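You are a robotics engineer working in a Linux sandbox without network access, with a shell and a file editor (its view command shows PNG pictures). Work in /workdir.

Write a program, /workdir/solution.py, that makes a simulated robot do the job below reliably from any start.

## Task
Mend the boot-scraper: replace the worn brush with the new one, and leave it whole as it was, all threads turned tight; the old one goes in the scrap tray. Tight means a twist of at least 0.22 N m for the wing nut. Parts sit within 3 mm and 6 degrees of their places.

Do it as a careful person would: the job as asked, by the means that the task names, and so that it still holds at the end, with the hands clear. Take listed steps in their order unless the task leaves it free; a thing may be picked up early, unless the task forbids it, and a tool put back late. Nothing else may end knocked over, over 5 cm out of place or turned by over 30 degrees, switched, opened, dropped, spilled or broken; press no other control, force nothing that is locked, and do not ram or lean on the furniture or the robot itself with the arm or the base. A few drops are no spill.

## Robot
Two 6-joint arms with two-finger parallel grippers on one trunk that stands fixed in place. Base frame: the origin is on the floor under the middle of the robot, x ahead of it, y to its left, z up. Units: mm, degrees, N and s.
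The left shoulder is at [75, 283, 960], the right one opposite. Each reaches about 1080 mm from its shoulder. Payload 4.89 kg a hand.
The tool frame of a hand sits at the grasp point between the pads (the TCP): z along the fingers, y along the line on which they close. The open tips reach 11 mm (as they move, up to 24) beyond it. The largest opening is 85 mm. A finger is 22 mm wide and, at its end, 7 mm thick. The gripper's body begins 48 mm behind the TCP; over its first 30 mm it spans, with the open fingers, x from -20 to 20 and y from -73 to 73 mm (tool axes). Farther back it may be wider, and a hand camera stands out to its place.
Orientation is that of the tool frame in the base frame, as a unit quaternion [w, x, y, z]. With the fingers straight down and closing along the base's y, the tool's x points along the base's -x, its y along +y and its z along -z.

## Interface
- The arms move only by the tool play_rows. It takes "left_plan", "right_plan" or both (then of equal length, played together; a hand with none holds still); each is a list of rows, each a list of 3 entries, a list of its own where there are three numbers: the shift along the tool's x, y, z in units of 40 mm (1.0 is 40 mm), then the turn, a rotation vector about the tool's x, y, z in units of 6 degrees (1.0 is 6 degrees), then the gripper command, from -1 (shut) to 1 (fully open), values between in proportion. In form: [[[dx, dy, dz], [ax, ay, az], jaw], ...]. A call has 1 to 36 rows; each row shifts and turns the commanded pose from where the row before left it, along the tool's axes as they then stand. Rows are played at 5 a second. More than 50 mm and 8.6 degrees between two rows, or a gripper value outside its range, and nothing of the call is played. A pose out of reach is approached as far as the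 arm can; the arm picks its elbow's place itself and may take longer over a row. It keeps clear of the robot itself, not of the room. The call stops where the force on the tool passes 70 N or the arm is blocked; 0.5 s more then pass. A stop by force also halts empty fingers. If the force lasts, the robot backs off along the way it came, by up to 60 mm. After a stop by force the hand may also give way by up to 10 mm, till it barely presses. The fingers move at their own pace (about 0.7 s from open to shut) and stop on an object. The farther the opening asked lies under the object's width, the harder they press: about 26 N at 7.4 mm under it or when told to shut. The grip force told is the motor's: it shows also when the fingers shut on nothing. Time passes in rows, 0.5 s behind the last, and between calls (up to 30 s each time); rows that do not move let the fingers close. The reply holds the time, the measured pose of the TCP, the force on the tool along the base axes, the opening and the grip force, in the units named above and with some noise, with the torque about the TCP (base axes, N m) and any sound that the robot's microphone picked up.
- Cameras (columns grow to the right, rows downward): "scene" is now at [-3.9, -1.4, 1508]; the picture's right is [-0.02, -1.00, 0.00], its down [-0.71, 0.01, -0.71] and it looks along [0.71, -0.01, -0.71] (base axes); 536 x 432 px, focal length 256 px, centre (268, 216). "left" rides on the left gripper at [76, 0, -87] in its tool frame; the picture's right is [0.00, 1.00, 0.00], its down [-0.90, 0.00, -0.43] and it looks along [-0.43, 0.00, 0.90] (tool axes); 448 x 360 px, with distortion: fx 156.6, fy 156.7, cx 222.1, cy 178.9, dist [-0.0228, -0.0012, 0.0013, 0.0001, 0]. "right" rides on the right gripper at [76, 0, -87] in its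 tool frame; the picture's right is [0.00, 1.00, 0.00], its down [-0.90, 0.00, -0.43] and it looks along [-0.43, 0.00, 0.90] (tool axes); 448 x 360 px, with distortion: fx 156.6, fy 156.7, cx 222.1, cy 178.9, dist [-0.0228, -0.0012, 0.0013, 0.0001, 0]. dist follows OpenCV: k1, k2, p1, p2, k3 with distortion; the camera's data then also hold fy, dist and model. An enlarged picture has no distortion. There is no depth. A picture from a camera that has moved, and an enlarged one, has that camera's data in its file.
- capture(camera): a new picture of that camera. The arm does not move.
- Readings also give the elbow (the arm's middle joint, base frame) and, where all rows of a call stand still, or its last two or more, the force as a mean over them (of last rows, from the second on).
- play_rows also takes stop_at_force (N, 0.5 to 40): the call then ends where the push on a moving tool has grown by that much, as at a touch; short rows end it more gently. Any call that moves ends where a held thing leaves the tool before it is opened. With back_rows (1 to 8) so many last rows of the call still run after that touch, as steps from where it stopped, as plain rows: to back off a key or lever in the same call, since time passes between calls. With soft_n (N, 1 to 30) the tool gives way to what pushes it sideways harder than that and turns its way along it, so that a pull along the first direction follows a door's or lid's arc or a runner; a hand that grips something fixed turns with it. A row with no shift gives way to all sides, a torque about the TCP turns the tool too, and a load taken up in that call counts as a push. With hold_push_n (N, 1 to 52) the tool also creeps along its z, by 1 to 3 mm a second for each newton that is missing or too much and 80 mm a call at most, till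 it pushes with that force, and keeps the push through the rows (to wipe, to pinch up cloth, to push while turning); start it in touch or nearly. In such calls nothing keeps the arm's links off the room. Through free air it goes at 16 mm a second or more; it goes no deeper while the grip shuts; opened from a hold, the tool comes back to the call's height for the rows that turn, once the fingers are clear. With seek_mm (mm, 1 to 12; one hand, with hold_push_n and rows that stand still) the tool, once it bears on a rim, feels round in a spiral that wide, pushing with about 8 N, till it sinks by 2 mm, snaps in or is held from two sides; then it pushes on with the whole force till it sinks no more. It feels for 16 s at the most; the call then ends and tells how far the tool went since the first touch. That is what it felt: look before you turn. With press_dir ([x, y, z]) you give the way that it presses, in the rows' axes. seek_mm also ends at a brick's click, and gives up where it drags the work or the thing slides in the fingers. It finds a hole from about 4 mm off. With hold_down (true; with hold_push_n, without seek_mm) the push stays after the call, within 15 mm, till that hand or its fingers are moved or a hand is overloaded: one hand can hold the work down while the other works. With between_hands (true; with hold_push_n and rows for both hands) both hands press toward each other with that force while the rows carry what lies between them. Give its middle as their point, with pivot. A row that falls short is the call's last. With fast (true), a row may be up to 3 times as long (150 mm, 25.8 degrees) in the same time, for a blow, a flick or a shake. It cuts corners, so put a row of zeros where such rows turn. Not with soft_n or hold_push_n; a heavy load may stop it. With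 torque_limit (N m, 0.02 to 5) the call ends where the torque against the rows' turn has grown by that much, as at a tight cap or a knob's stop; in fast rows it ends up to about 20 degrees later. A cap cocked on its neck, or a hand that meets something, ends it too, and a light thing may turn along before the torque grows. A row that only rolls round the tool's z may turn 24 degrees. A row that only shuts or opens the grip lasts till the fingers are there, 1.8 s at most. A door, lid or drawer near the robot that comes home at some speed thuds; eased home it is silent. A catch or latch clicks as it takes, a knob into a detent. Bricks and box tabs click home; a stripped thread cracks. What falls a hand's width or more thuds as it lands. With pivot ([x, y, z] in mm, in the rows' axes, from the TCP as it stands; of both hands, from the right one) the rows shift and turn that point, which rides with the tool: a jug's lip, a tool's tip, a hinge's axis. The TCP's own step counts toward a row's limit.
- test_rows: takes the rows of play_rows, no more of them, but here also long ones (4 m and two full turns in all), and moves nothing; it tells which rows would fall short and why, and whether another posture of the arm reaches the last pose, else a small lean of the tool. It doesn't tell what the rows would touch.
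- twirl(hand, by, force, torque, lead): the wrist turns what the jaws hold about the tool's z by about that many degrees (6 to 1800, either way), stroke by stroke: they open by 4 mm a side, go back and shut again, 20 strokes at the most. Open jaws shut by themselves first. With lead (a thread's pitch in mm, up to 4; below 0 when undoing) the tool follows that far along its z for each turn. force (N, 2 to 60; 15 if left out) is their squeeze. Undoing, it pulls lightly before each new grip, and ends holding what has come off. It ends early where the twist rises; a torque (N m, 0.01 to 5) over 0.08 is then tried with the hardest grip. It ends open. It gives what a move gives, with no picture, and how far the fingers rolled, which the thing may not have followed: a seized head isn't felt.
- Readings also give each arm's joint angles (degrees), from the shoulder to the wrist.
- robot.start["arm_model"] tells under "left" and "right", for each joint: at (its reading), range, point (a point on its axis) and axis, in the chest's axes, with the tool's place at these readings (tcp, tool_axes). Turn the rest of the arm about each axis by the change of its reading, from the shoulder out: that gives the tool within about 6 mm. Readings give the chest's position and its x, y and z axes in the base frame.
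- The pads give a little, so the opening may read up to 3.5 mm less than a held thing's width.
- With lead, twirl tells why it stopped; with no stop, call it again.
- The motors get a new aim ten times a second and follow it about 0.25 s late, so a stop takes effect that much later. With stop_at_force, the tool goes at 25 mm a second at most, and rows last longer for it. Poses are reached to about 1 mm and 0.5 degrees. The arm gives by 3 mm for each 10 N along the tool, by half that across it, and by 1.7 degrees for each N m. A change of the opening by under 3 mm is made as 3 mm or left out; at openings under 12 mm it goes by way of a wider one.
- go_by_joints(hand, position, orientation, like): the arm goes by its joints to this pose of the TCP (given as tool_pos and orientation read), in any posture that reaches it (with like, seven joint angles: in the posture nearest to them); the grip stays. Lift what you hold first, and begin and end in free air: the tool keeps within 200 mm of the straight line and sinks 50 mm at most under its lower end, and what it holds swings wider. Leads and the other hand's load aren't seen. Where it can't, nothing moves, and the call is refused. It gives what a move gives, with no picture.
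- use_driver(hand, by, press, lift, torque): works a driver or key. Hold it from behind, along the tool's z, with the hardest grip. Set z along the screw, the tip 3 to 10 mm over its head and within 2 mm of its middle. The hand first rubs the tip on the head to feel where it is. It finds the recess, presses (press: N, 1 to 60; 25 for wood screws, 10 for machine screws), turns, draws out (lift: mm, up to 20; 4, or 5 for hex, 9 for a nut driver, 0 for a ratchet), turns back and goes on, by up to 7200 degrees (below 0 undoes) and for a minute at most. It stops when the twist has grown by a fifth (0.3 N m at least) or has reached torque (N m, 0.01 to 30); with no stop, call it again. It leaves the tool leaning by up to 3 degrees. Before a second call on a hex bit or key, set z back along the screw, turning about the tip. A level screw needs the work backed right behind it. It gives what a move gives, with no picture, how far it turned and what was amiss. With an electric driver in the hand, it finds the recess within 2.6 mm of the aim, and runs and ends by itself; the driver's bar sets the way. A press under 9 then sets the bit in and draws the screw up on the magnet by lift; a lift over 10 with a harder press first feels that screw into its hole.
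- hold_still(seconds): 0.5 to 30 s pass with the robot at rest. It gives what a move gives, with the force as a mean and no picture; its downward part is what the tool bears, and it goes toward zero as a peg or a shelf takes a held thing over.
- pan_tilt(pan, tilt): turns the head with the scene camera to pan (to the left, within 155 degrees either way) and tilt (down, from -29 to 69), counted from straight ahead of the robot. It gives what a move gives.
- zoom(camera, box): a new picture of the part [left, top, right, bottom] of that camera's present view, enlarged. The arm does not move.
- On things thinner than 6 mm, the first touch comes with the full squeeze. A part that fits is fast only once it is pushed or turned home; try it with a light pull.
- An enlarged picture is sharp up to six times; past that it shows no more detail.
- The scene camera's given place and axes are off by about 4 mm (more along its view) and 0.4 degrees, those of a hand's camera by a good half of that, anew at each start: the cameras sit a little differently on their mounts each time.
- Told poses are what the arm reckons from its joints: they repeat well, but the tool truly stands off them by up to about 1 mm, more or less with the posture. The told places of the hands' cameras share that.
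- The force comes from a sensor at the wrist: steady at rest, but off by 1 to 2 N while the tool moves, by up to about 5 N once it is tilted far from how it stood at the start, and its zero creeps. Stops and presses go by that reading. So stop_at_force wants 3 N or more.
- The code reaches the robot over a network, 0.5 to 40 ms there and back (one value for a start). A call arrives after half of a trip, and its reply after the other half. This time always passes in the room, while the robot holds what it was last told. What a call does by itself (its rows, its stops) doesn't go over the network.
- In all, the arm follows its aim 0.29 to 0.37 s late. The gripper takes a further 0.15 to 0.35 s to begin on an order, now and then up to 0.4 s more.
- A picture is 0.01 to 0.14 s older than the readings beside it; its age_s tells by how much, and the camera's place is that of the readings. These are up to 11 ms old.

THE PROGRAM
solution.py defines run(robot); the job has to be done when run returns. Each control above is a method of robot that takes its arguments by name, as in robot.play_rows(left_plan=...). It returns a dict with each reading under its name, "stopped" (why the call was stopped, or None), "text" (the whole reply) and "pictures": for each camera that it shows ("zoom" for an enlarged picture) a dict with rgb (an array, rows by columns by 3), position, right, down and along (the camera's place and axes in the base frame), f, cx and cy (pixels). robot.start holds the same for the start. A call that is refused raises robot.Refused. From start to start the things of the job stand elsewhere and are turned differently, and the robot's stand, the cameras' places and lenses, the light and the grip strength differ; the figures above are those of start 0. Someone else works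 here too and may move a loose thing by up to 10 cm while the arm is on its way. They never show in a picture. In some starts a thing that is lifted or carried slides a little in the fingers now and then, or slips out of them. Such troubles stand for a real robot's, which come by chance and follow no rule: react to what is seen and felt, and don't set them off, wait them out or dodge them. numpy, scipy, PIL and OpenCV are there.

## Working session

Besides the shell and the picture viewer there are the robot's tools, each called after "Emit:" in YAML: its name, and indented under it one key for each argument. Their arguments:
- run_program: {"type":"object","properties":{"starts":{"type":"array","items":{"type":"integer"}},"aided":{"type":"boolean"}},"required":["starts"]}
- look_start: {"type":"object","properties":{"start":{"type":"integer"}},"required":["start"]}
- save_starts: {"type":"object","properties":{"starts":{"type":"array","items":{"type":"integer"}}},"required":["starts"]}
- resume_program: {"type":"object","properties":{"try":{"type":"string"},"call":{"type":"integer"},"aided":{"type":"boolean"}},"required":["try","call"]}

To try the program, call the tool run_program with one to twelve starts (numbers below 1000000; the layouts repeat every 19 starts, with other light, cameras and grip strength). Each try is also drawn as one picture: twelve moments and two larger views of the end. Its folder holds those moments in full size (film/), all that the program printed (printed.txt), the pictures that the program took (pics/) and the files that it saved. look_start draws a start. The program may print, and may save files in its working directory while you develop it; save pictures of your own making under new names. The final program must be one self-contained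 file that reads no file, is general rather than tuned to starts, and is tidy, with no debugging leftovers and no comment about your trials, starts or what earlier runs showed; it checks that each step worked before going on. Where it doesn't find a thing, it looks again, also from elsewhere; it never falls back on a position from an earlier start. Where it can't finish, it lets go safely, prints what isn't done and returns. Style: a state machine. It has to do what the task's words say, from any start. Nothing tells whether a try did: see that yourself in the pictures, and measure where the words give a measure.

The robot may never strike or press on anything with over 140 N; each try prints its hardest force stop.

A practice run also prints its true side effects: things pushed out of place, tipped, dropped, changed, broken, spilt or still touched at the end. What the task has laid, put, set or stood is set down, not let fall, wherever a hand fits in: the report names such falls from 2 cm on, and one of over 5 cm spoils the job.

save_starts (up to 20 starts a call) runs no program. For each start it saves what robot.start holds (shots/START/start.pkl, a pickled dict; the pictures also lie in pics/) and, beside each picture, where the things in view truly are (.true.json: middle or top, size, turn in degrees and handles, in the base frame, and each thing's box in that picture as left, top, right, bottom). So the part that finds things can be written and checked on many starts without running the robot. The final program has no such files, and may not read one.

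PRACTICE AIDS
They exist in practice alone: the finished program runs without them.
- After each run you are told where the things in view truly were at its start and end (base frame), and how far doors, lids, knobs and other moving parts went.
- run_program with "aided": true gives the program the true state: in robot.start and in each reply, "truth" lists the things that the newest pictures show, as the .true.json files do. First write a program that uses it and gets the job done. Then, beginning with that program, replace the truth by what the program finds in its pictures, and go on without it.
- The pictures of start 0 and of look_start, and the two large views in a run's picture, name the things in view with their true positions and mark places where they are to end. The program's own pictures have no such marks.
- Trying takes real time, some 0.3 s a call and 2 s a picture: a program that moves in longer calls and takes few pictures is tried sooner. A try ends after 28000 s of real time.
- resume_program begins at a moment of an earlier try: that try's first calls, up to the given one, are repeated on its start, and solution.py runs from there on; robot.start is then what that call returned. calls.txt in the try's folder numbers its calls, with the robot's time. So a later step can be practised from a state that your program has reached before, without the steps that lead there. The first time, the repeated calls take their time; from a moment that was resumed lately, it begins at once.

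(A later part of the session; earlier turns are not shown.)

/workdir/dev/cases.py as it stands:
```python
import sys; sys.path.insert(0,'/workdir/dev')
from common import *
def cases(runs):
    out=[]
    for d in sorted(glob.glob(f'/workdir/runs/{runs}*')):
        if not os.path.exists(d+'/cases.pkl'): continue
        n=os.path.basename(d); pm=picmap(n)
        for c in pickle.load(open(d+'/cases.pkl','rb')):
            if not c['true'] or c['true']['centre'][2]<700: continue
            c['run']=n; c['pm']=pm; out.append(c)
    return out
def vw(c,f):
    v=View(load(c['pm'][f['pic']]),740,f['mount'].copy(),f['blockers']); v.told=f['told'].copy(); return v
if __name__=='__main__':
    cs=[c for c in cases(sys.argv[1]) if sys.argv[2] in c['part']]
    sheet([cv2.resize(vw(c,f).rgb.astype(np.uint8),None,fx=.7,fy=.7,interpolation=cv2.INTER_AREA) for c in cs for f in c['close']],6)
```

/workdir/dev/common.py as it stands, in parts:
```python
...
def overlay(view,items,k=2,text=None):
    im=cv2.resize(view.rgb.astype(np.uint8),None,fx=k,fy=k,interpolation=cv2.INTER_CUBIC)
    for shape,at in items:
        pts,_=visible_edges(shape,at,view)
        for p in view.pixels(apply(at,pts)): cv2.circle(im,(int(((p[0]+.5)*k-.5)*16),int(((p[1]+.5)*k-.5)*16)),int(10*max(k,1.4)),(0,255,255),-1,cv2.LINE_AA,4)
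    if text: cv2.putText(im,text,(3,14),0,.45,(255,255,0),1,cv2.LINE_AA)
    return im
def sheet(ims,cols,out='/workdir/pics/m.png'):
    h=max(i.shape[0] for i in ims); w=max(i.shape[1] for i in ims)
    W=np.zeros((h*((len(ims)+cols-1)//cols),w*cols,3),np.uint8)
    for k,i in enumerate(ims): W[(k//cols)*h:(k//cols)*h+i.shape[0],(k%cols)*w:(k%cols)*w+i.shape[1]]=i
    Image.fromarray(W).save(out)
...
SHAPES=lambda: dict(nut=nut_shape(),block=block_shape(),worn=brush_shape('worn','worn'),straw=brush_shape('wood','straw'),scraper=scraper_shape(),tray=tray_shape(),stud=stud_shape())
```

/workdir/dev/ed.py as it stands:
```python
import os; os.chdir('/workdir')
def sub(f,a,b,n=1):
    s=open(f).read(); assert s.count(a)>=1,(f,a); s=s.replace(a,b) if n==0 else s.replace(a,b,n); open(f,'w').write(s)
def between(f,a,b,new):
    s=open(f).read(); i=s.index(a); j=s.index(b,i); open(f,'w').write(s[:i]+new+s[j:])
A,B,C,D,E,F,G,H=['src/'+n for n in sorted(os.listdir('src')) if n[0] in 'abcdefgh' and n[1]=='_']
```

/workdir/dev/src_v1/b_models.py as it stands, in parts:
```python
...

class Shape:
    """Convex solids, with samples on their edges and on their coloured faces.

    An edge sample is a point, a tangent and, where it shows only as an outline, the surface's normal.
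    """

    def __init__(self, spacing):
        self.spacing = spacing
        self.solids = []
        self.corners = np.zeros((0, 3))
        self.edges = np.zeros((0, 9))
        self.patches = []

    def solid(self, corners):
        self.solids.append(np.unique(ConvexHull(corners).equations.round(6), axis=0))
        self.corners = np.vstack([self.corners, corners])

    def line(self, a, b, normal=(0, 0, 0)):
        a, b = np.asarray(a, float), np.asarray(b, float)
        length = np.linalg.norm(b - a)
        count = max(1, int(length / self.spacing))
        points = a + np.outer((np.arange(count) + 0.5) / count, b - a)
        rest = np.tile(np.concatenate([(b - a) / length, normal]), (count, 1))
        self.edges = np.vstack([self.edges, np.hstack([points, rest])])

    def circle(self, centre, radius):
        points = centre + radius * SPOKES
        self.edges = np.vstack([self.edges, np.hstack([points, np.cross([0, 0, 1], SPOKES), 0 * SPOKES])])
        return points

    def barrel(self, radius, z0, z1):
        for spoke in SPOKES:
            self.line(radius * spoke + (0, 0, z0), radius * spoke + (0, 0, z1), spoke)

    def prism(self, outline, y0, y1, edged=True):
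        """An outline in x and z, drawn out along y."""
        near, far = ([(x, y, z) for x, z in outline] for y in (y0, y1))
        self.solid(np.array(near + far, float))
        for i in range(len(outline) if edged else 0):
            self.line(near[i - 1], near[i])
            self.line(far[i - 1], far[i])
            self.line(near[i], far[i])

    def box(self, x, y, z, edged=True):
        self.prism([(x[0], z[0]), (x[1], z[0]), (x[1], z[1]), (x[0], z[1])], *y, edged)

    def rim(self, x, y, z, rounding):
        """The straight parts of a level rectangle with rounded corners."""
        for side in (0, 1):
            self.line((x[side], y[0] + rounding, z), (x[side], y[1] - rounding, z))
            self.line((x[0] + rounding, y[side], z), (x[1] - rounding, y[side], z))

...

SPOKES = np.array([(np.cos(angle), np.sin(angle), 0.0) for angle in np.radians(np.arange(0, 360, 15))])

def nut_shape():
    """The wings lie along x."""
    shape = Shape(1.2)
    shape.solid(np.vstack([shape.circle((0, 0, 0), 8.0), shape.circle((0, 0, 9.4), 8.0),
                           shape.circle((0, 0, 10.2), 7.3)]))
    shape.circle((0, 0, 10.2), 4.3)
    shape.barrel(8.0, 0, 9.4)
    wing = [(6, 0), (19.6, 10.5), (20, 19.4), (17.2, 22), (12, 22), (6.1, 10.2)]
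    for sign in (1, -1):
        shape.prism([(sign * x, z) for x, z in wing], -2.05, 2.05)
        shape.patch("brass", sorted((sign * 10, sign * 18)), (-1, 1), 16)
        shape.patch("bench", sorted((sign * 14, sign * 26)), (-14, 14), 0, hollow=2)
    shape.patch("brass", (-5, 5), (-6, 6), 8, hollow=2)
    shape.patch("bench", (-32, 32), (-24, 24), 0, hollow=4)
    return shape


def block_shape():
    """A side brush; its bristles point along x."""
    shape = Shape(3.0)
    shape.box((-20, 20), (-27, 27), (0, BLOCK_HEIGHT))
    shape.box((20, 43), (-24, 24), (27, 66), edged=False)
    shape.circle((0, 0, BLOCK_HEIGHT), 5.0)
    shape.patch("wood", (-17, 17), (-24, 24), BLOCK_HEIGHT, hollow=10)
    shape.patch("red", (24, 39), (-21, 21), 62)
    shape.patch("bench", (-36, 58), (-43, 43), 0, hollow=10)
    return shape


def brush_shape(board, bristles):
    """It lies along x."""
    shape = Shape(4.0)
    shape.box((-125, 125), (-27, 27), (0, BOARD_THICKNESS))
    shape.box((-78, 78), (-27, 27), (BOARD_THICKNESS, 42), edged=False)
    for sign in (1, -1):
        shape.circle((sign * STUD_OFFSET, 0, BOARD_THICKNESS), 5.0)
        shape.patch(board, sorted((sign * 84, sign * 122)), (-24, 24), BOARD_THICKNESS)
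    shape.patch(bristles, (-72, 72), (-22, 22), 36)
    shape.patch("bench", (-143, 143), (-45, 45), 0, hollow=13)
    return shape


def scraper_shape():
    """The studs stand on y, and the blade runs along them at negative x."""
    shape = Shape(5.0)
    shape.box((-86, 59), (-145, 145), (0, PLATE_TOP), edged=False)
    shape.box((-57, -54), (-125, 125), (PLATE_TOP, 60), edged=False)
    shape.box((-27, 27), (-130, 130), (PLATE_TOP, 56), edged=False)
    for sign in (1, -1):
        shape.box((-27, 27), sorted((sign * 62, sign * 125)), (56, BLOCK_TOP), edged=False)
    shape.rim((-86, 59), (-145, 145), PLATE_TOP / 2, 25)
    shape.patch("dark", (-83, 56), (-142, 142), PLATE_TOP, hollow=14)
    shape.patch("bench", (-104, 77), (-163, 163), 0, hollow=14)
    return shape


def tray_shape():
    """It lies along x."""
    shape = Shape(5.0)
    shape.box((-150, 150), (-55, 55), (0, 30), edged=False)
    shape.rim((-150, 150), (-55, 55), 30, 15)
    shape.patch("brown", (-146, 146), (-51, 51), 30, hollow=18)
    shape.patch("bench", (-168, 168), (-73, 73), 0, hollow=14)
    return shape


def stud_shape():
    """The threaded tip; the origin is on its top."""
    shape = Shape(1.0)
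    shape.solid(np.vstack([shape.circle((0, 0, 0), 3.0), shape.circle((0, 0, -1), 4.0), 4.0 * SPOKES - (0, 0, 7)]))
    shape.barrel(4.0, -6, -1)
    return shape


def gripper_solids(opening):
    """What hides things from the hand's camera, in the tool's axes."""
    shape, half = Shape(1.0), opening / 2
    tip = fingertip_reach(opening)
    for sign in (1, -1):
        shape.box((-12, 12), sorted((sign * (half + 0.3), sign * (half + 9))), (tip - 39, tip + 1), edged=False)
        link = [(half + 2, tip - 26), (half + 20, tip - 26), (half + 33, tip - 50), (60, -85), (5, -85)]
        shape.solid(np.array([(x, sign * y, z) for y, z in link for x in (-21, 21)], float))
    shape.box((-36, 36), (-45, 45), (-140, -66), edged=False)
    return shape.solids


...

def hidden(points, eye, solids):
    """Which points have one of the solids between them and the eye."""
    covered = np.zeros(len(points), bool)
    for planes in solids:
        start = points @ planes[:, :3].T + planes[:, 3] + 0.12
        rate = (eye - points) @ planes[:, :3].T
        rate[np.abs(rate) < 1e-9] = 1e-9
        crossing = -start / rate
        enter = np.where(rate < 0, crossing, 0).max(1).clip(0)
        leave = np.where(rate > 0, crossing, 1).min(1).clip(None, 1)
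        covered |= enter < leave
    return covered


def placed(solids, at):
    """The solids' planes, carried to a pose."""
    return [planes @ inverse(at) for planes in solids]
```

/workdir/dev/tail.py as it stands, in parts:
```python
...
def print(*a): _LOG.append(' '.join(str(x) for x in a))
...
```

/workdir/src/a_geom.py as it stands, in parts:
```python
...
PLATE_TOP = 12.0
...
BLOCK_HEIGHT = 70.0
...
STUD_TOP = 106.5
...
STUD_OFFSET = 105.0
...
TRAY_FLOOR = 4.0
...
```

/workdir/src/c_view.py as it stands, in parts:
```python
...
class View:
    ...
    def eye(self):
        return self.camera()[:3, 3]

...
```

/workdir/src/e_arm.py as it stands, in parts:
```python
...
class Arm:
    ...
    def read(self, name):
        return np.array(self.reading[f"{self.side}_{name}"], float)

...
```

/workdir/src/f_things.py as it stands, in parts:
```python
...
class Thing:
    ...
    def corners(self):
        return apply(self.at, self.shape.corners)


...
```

View /workdir/pics/m.png

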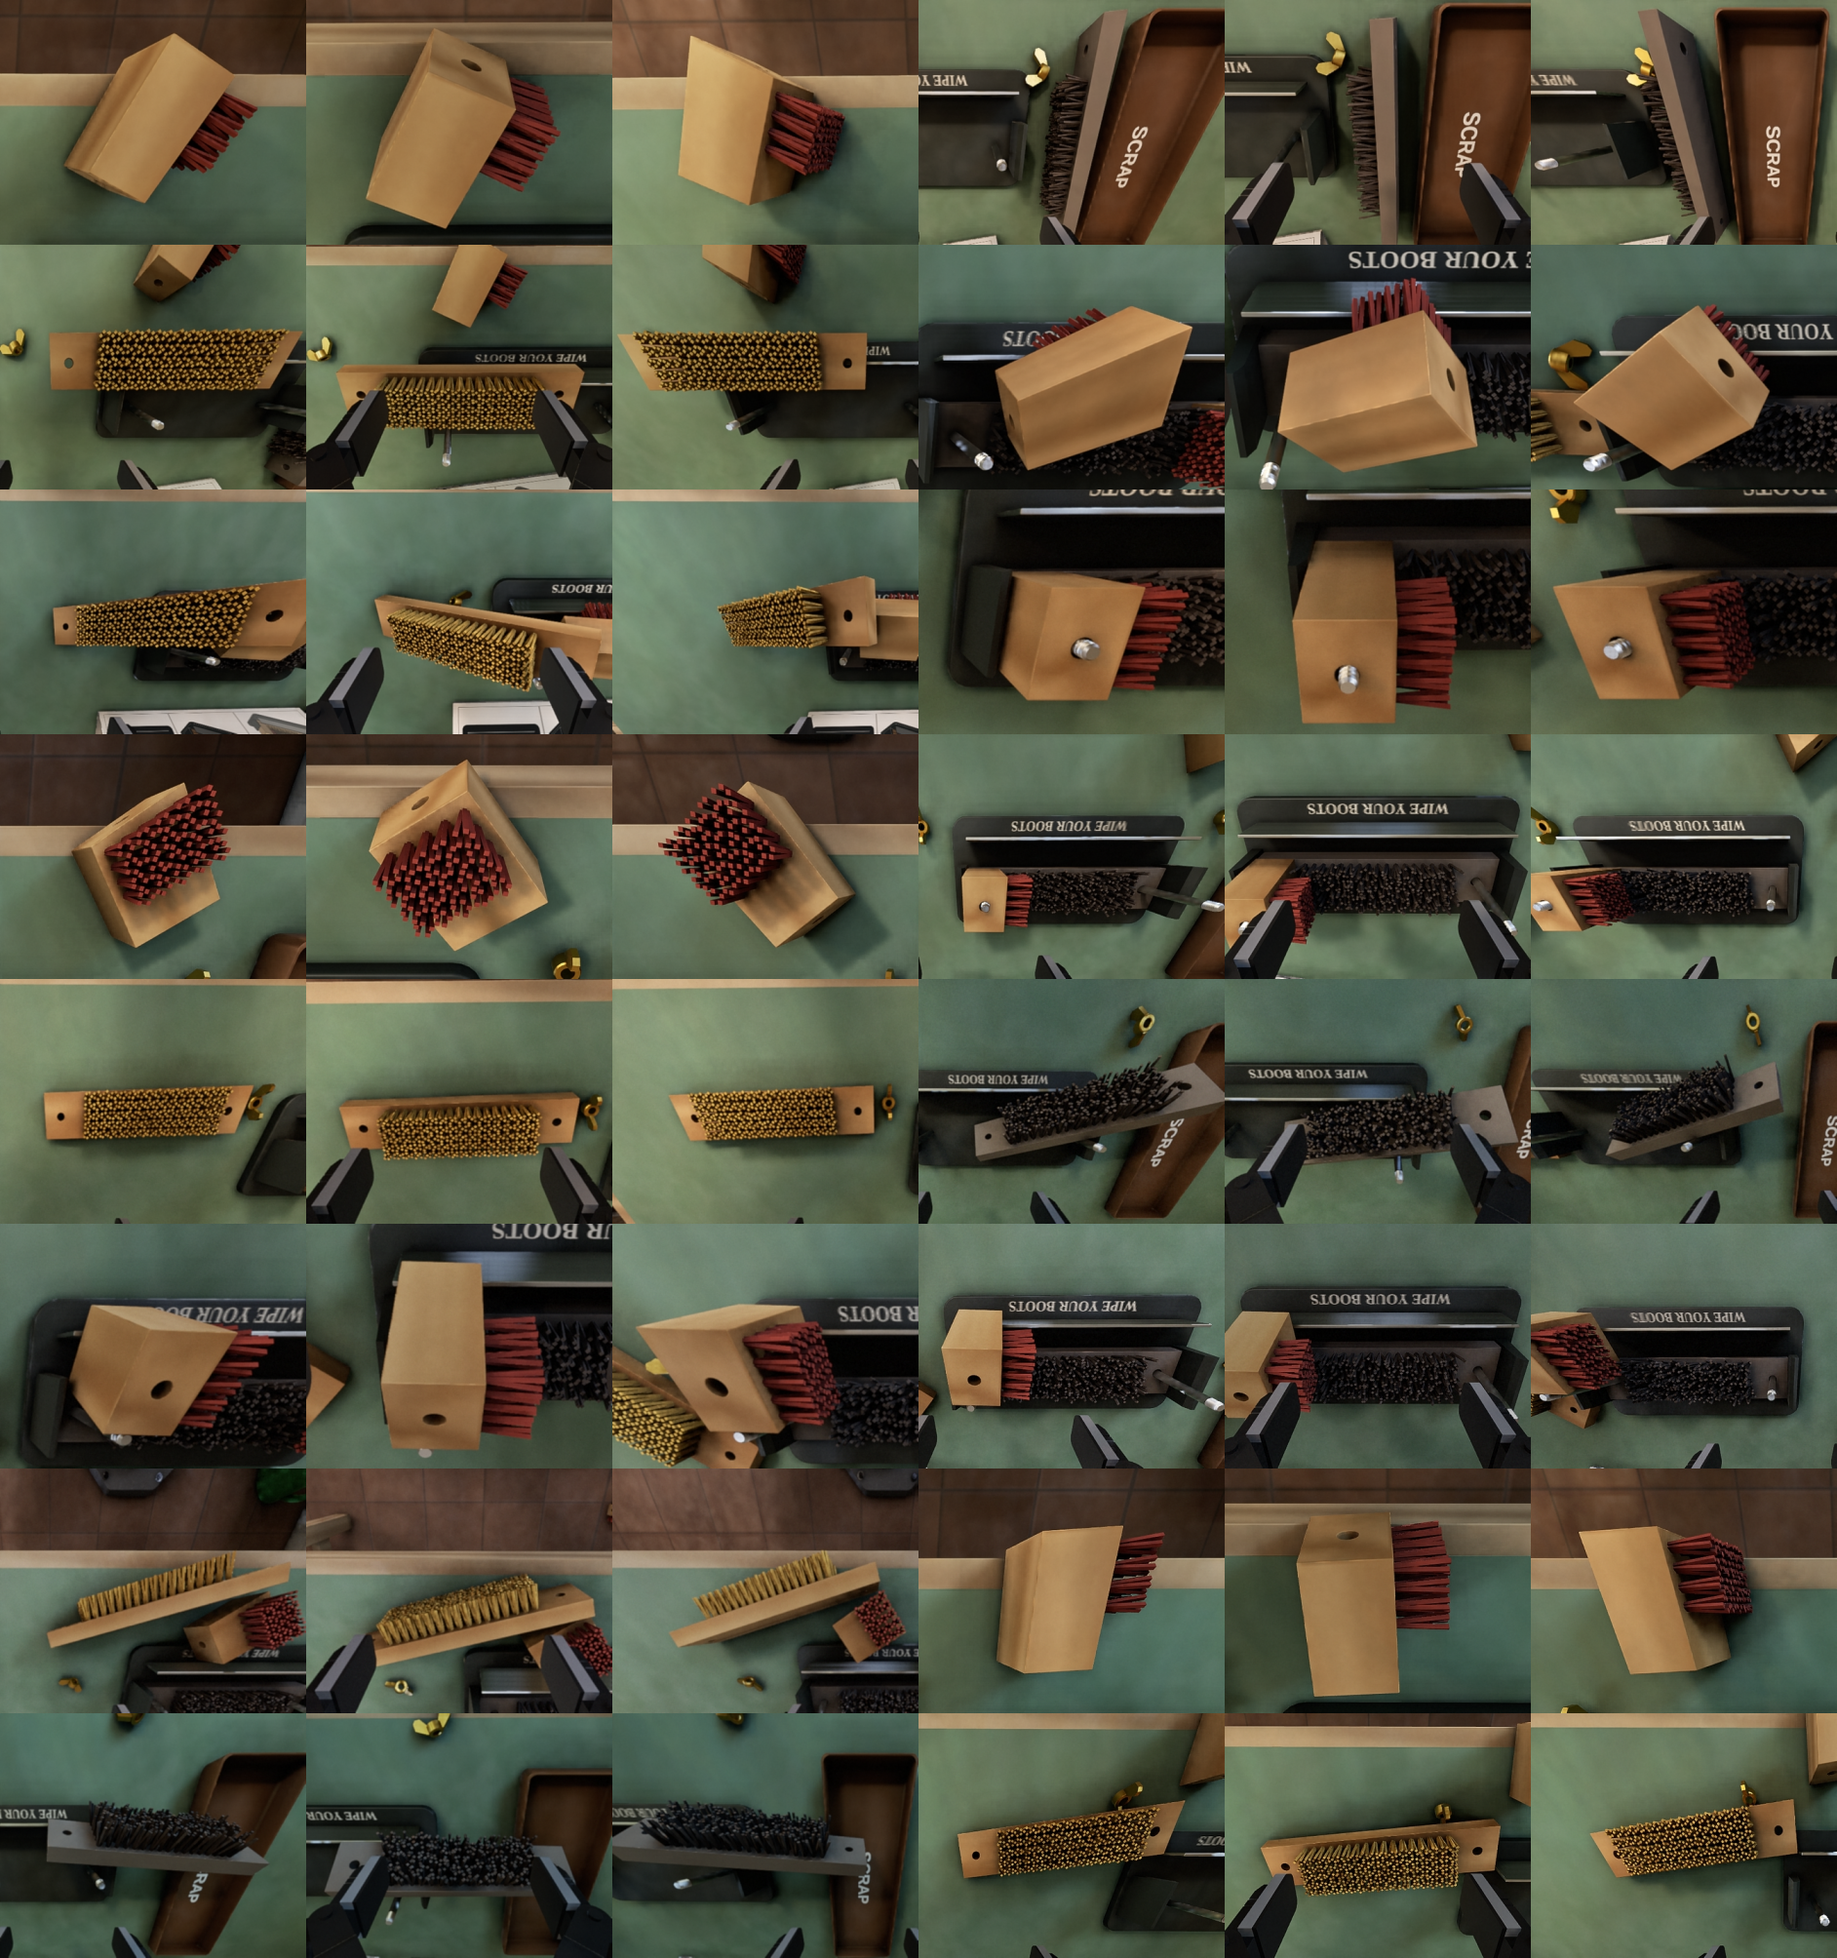

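```bash
cd /workdir && cat > dev/t8.py <<'E'
import sys; sys.path.insert(0,'/workdir/dev')
from cases import *
sh=Shape(2.0)
sh.box((-86,59),(-145,145),(0,12)); sh.box((-57,-54),(-125,125),(12,60))
for s in(1,-1):
    sh.box((-27,27),sorted((s*127,s*131)),(12,60)); sh.box((-4,4),(s*105-4,s*105+4),(12,106.5))
cs=[c for c in cases('018_start10') if c['part'] in('worn brush',)]+[c for c in cases('018_start14') if c['part'] in('worn brush',)]
ims=[]
for c in cs:
    for f in c['close'][1:]:
        v=vw(c,f); v.rgb=255*(v.rgb/255)**0.55; ims.append(overlay(v,[(sh,c['known']['boot-scraper'][1])],2))
sheet(ims,2)
E
python3 dev/t8.py
```

```text
(no output)
```

View /workdir/pics/m.png

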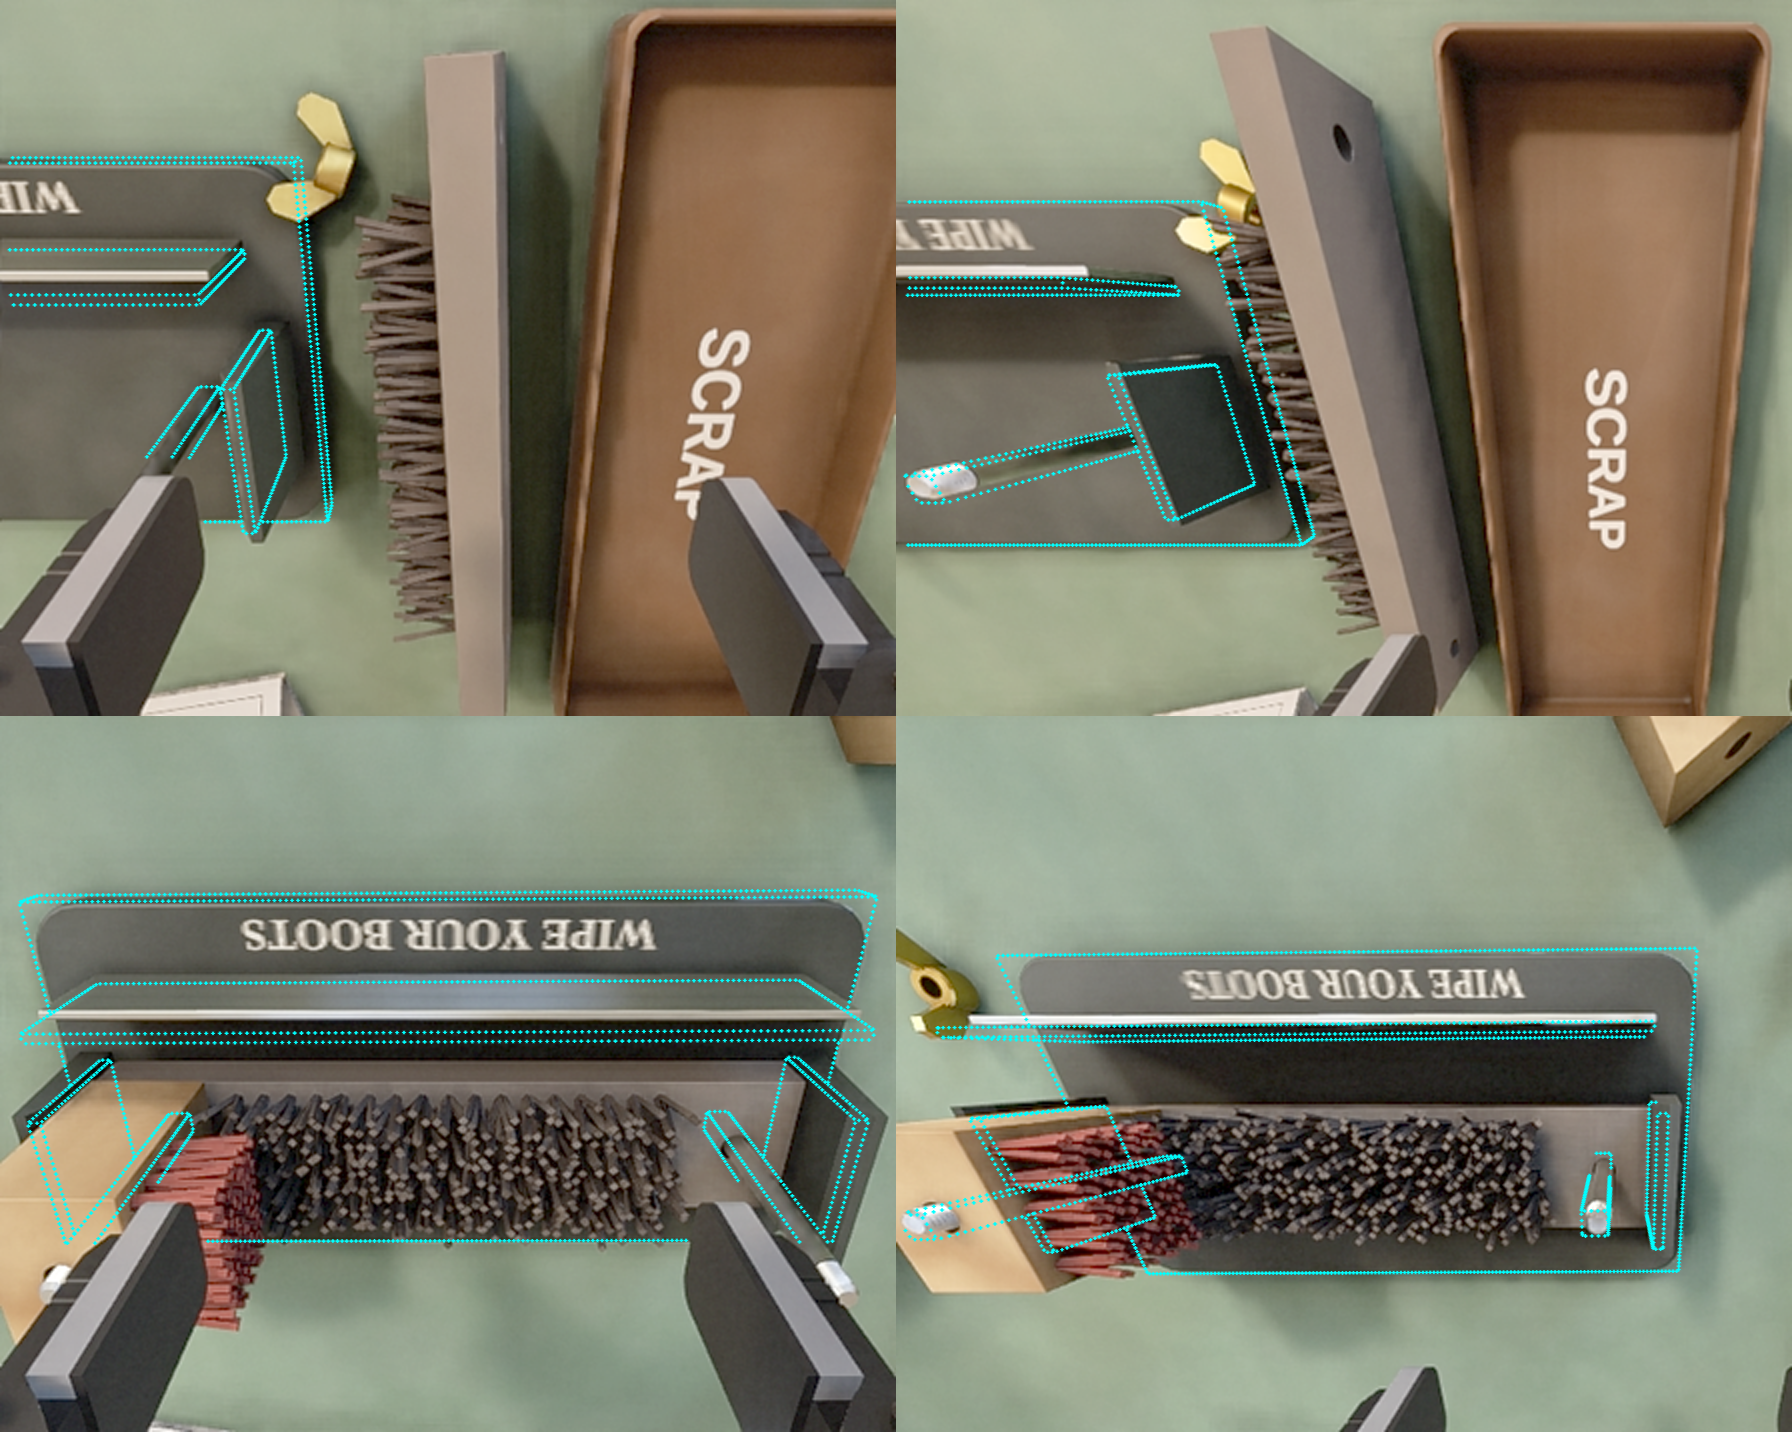

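```bash
cd /workdir && cp -r src dev/src_v2 && python3 - <<'E'
exec(open('/workdir/dev/ed.py').read())
between(B,'class Shape:','    def line(self',
'''class Shape:
    """Convex solids of known colours, with samples on their edges, their surfaces and their tops.

    An edge sample is a point, a tangent and, where it shows only as an outline, the surface's normal.
    A surface sample is a point, its normal and the index of its solid.
    """

    def __init__(self, spacing):
        self.spacing = spacing
        self.solids, self.colours, self.patches = [], [], []
        self.corners = np.zeros((0, 3))
        self.edges = np.zeros((0, 9))
        self.surface = np.zeros((0, 7))

    @property
    def centre(self):
        return (self.corners.min(0) + self.corners.max(0)) / 2

    @property
    def radius(self):
        return np.linalg.norm(self.corners - self.centre, axis=1).max()

    def solid(self, colour, corners):
        hull = ConvexHull(corners)
        triangles = hull.points[hull.simplices]
        areas = np.linalg.norm(np.cross(*np.diff(triangles, axis=1).swapaxes(0, 1)), axis=1).cumsum() / 2
        faces = np.searchsorted(areas, np.arange(0, areas[-1] - 1e-6, (1.5 * self.spacing) ** 2), "right")
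        points = (triangles[faces] * RANDOM.dirichlet((1, 1, 1), len(faces))[..., None]).sum(1)
        samples = np.column_stack([points, hull.equations[faces, :3], np.full(len(faces), len(self.solids))])
        planes = np.unique(hull.equations.round(6), axis=0)
        self.surface = np.vstack([self.surface[gap(self.surface[:, :3], [planes]) > 0.1],
                                  samples[gap(points, self.solids) > 0.1]])
        self.solids.append(planes)
        self.colours.append(colour)
        self.corners = np.vstack([self.corners, hull.points[np.sort(hull.vertices)]])

''')
sub(B,'''    def prism(self, outline, y0, y1, edged=True):''','''    def prism(self, colour, outline, y0, y1, edged=True):''')
sub(B,'self.solid(np.array(near + far, float))','self.solid(colour, near + far)')
sub(B,'''    def box(self, x, y, z, edged=True):
        self.prism([(x[0]''','''    def box(self, colour, x, y, z, edged=True):
        self.prism(colour, [(x[0]''')
sub(B,'SPOKES = np','RANDOM = np.random.default_rng(0)\nSPOKES = np')
sub(B,'''    shape.solid(np.vstack([shape.circle((0, 0, 0), 8.0), shape.circle((0, 0, 9.4), 8.0),
                           shape.circle((0, 0, 10.2), 7.3)]))
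    shape.circle((0, 0, 10.2), 4.3)
''','''    shape.solid("brass", np.vstack([shape.circle((0, 0, 0), 8.0), shape.circle((0, 0, 9.4), 8.0),
                                    shape.circle((0, 0, 10.2), 7.3)]))
    shape.circle((0, 0, 10.2), 4.3)
    shape.circle((0, 0, 0), 4.3)
''')
sub(B,'shape.prism([(sign','shape.prism("brass", [(sign')
sub(B,'shape.box((-20, 20)','shape.box("wood", (-20, 20)')
sub(B,'shape.box((20, 43)','shape.box("red", (20, 43)')
sub(B,'''    shape.circle((0, 0, BLOCK_HEIGHT), 5.0)
''','''    shape.circle((0, 0, BLOCK_HEIGHT), 5.0)
    shape.circle((0, 0, 0), 5.0)
''')
sub(B,'shape.box((-125, 125), (-27','shape.box(board, (-125, 125), (-27')
sub(B,'shape.box((-78, 78)','shape.box(bristles, (-78, 78)')
between(B,'''    shape.box((-86, 59)''','''    shape.rim((-86''','''    shape.box("dark", (-86, 59), (-145, 145), (0, PLATE_TOP), edged=False)
    shape.box("dark", (-60, -56), (-125, 125), (PLATE_TOP, 53), edged=False)
    for sign in (1, -1):
        shape.box("dark", (-31, 31), (sign * 127, sign * 135), (PLATE_TOP, 62), edged=False)
        shape.box("dark", (-4, 4), sign * STUD_OFFSET + np.array([-4, 4]), (PLATE_TOP, STUD_TOP), edged=False)
''')
sub(B,'''    shape.box((-150, 150), (-55, 55), (0, 30), edged=False)
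''','''    shape.box("brown", (-150, 150), (-55, 55), (0, TRAY_FLOOR), edged=False)
    for sign in (1, -1):
        shape.box("brown", (-150, 150), (sign * 51, sign * 55), (TRAY_FLOOR, 30), edged=False)
        shape.box("brown", (sign * 146, sign * 150), (-51, 51), (TRAY_FLOOR, 30), edged=False)
''')
sub(B,'''    shape.solid(np.vstack([shape.circle((0, 0, 0), 3.0), shape.circle((0, 0, -1), 4.0), 4.0 * SPOKES - (0, 0, 7)]))''',
'''    shape.solid("white", np.vstack([shape.circle((0, 0, 0), 3.0), shape.circle((0, 0, -1), 4.0),
                                    4.0 * SPOKES - (0, 0, 7)]))''')
sub(B,'shape, half = Shape(1.0), opening / 2','shape, half = Shape(4.0), opening / 2')
sub(B,'shape.box((-12, 12), sorted((sign * (half + 0.3), sign * (half + 9)))','shape.box("dark", (-12, 12), (sign * (half + 0.3), sign * (half + 9))')
sub(B,'shape.solid(np.array([(x, sign * y, z) for y, z in link for x in (-21, 21)], float))','shape.solid("dark", [(x, sign * y, z) for y, z in link for x in (-21, 21)])')
sub(B,'shape.box((-36, 36)','shape.box("dark", (-36, 36)')
between(B,'def hidden(','def placed(','''def gap(points, solids):
    """How far each point is from the nearest of the solids, at the least; below zero inside."""
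    gaps = np.full(points.shape[:-1], np.inf)
    for planes in solids:
        gaps = np.minimum(gaps, (points @ planes[:, :3].T + planes[:, 3]).max(-1))
    return gaps


def first_hit(starts, ends, planes):
    """At what share of its length each line enters the solid; infinite where it does not."""
    start = starts @ planes[:, :3].T + planes[:, 3] + 0.12
    rate = (ends - starts) @ planes[:, :3].T
    rate[np.abs(rate) < 1e-9] = 1e-9
    crossing = -start / rate
    enter = np.where(rate < 0, crossing, 0).max(-1).clip(0)
    leave = np.where(rate > 0, crossing, 1).min(-1).clip(None, 1)
    return np.where(enter < leave, enter, np.inf)


def hidden(points, eye, solids):
    """Which points have one of the solids between them and the eye."""
    covered = np.zeros(len(points), bool)
    for planes in solids:
        covered |= first_hit(points, eye, planes) < 1
    return covered


''')
E
cat dev/t5.py
```

```text
exec(open('/workdir/dev/common.py').read())
S,T,N=scraper_shape(),tray_shape(),brush_shape('wood','straw')
for s in range(19):
    g={t['name']:t for t in json.load(open(f'shots/{s}/pics/000_scene.true.json'))['things']}
    X,Y=g['worn brush']['centre'][:2]; nb=g['new brush']
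    t=time.process_time()
    v=View(load(f'shots/{s}/pics/000_scene'),740); p=Plan(v,(800,0),(400,800),5)
    a,q=p.find(S,np.arange(-45,46,3)); b,r=p.find(T,np.arange(-90,90,4)); c,u=p.find(N,np.arange(-90,90,4))
    print(s,a[:2,3]-(X,Y),round(yaw_of(a)),round(q,2),'|',b[:2,3]-(X+20,Y+300),round(yaw_of(b)),round(r,2),'|',c[:2,3]-nb['centre'][:2],round(wrap(yaw_of(c)-nb['yaw'],180)),round(u,2),round(time.process_time()-t,1))
```

```bash
cd /workdir && python3 dev/t5.py; python3 - <<'E'
exec(open('/workdir/dev/common.py').read())
for k,s in SHAPES().items(): print(k,len(s.surface),len(s.edges),s.centre,round(s.radius))
E
```

```text
0 [5. 5.] 0 0.7 | [-15.   0.] 2 0.63 | [-9. -2.] -1 0.75 1.4
1 [0. 0.] 0 0.75 | [-5.  5.] 2 0.69 | [-19.   1.] -1 0.42 1.3
2 [5. 0.] 0 0.77 | [-10.   5.] 2 0.7 | [5. 2.] -3 0.75 1.3
3 [0. 0.] 0 0.73 | [-5.  0.] -2 0.59 | [2. 0.] -2 0.67 1.3
4 [-10.   0.] 0 0.78 | [-20.   0.] 2 0.65 | [-11.   1.] -2 0.68 1.4
5 [  0. -10.] 0 0.73 | [ 0. -5.] 2 0.68 | [  3. -17.] -1 0.65 1.3
6 [5. 5.] 0 0.76 | [-5.  5.] 2 0.68 | [ 4. 10.] 2 0.72 1.3
7 [-5. 10.] 0 0.75 | [-5. 15.] 2 0.64 | [-4.  7.] -2 0.74 1.3
8 [0. 0.] 0 0.76 | [-5.  5.] 2 0.67 | [-3.  4.] -2 0.74 1.3
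9 [15. -5.] 0 0.73 | [5. 0.] 2 0.65 | [19. -5.] 1 0.72 1.3
10 [0. 0.] 0 0.74 | [-10.   0.] 2 0.68 | [ 6. -3.] -1 0.68 1.3
11 [-5. -5.] 0 0.68 | [-15.  -5.] 2 0.63 | [-7. -6.] 0 0.75 1.3
12 [-10.   5.] 0 0.79 | [-20.   5.] 2 0.69 | [-16.  10.] 1 0.71 1.3
13 [5. 0.] 0 0.69 | [-10.   0.] 2 0.59 | [ 0. -6.] -2 0.73 1.3
14 [10.  0.] 0 0.73 | [0. 0.] 2 0.65 | [ 5. -5.] 2 0.78 1.3
15 [15.  0.] 0 0.72 | [0. 5.] 2 0.65 | [ 4. -1.] -2 0.76 1.3
16 [ 0. 15.] 0 0.78 | [-15.  15.] 2 0.72 | [-2. 12.] 0 0.67 1.3
17 [0. 0.] 0 0.74 | [-15.   5.] 2 0.59 | [0. 2.] 1 0.53 1.3
18 [ -5. -10.] 0 0.71 | [-20.  -5.] 2 0.63 | [-1. -7.] -2 0.74 1.3
nut 577 508 [ 0.  0. 11.] 22
block 1059 264 [11.5  0.  35. ] 54
worn 1314 364 [ 0.  0. 21.] 130
straw 1327 364 [ 0.  0. 21.] 130
scraper 2409 134 [-13.5    0.    53.25] 171
tray 1960 140 [ 0.  0. 15.] 160
stud 116 168 [ 0.   0.  -3.5] 5
```

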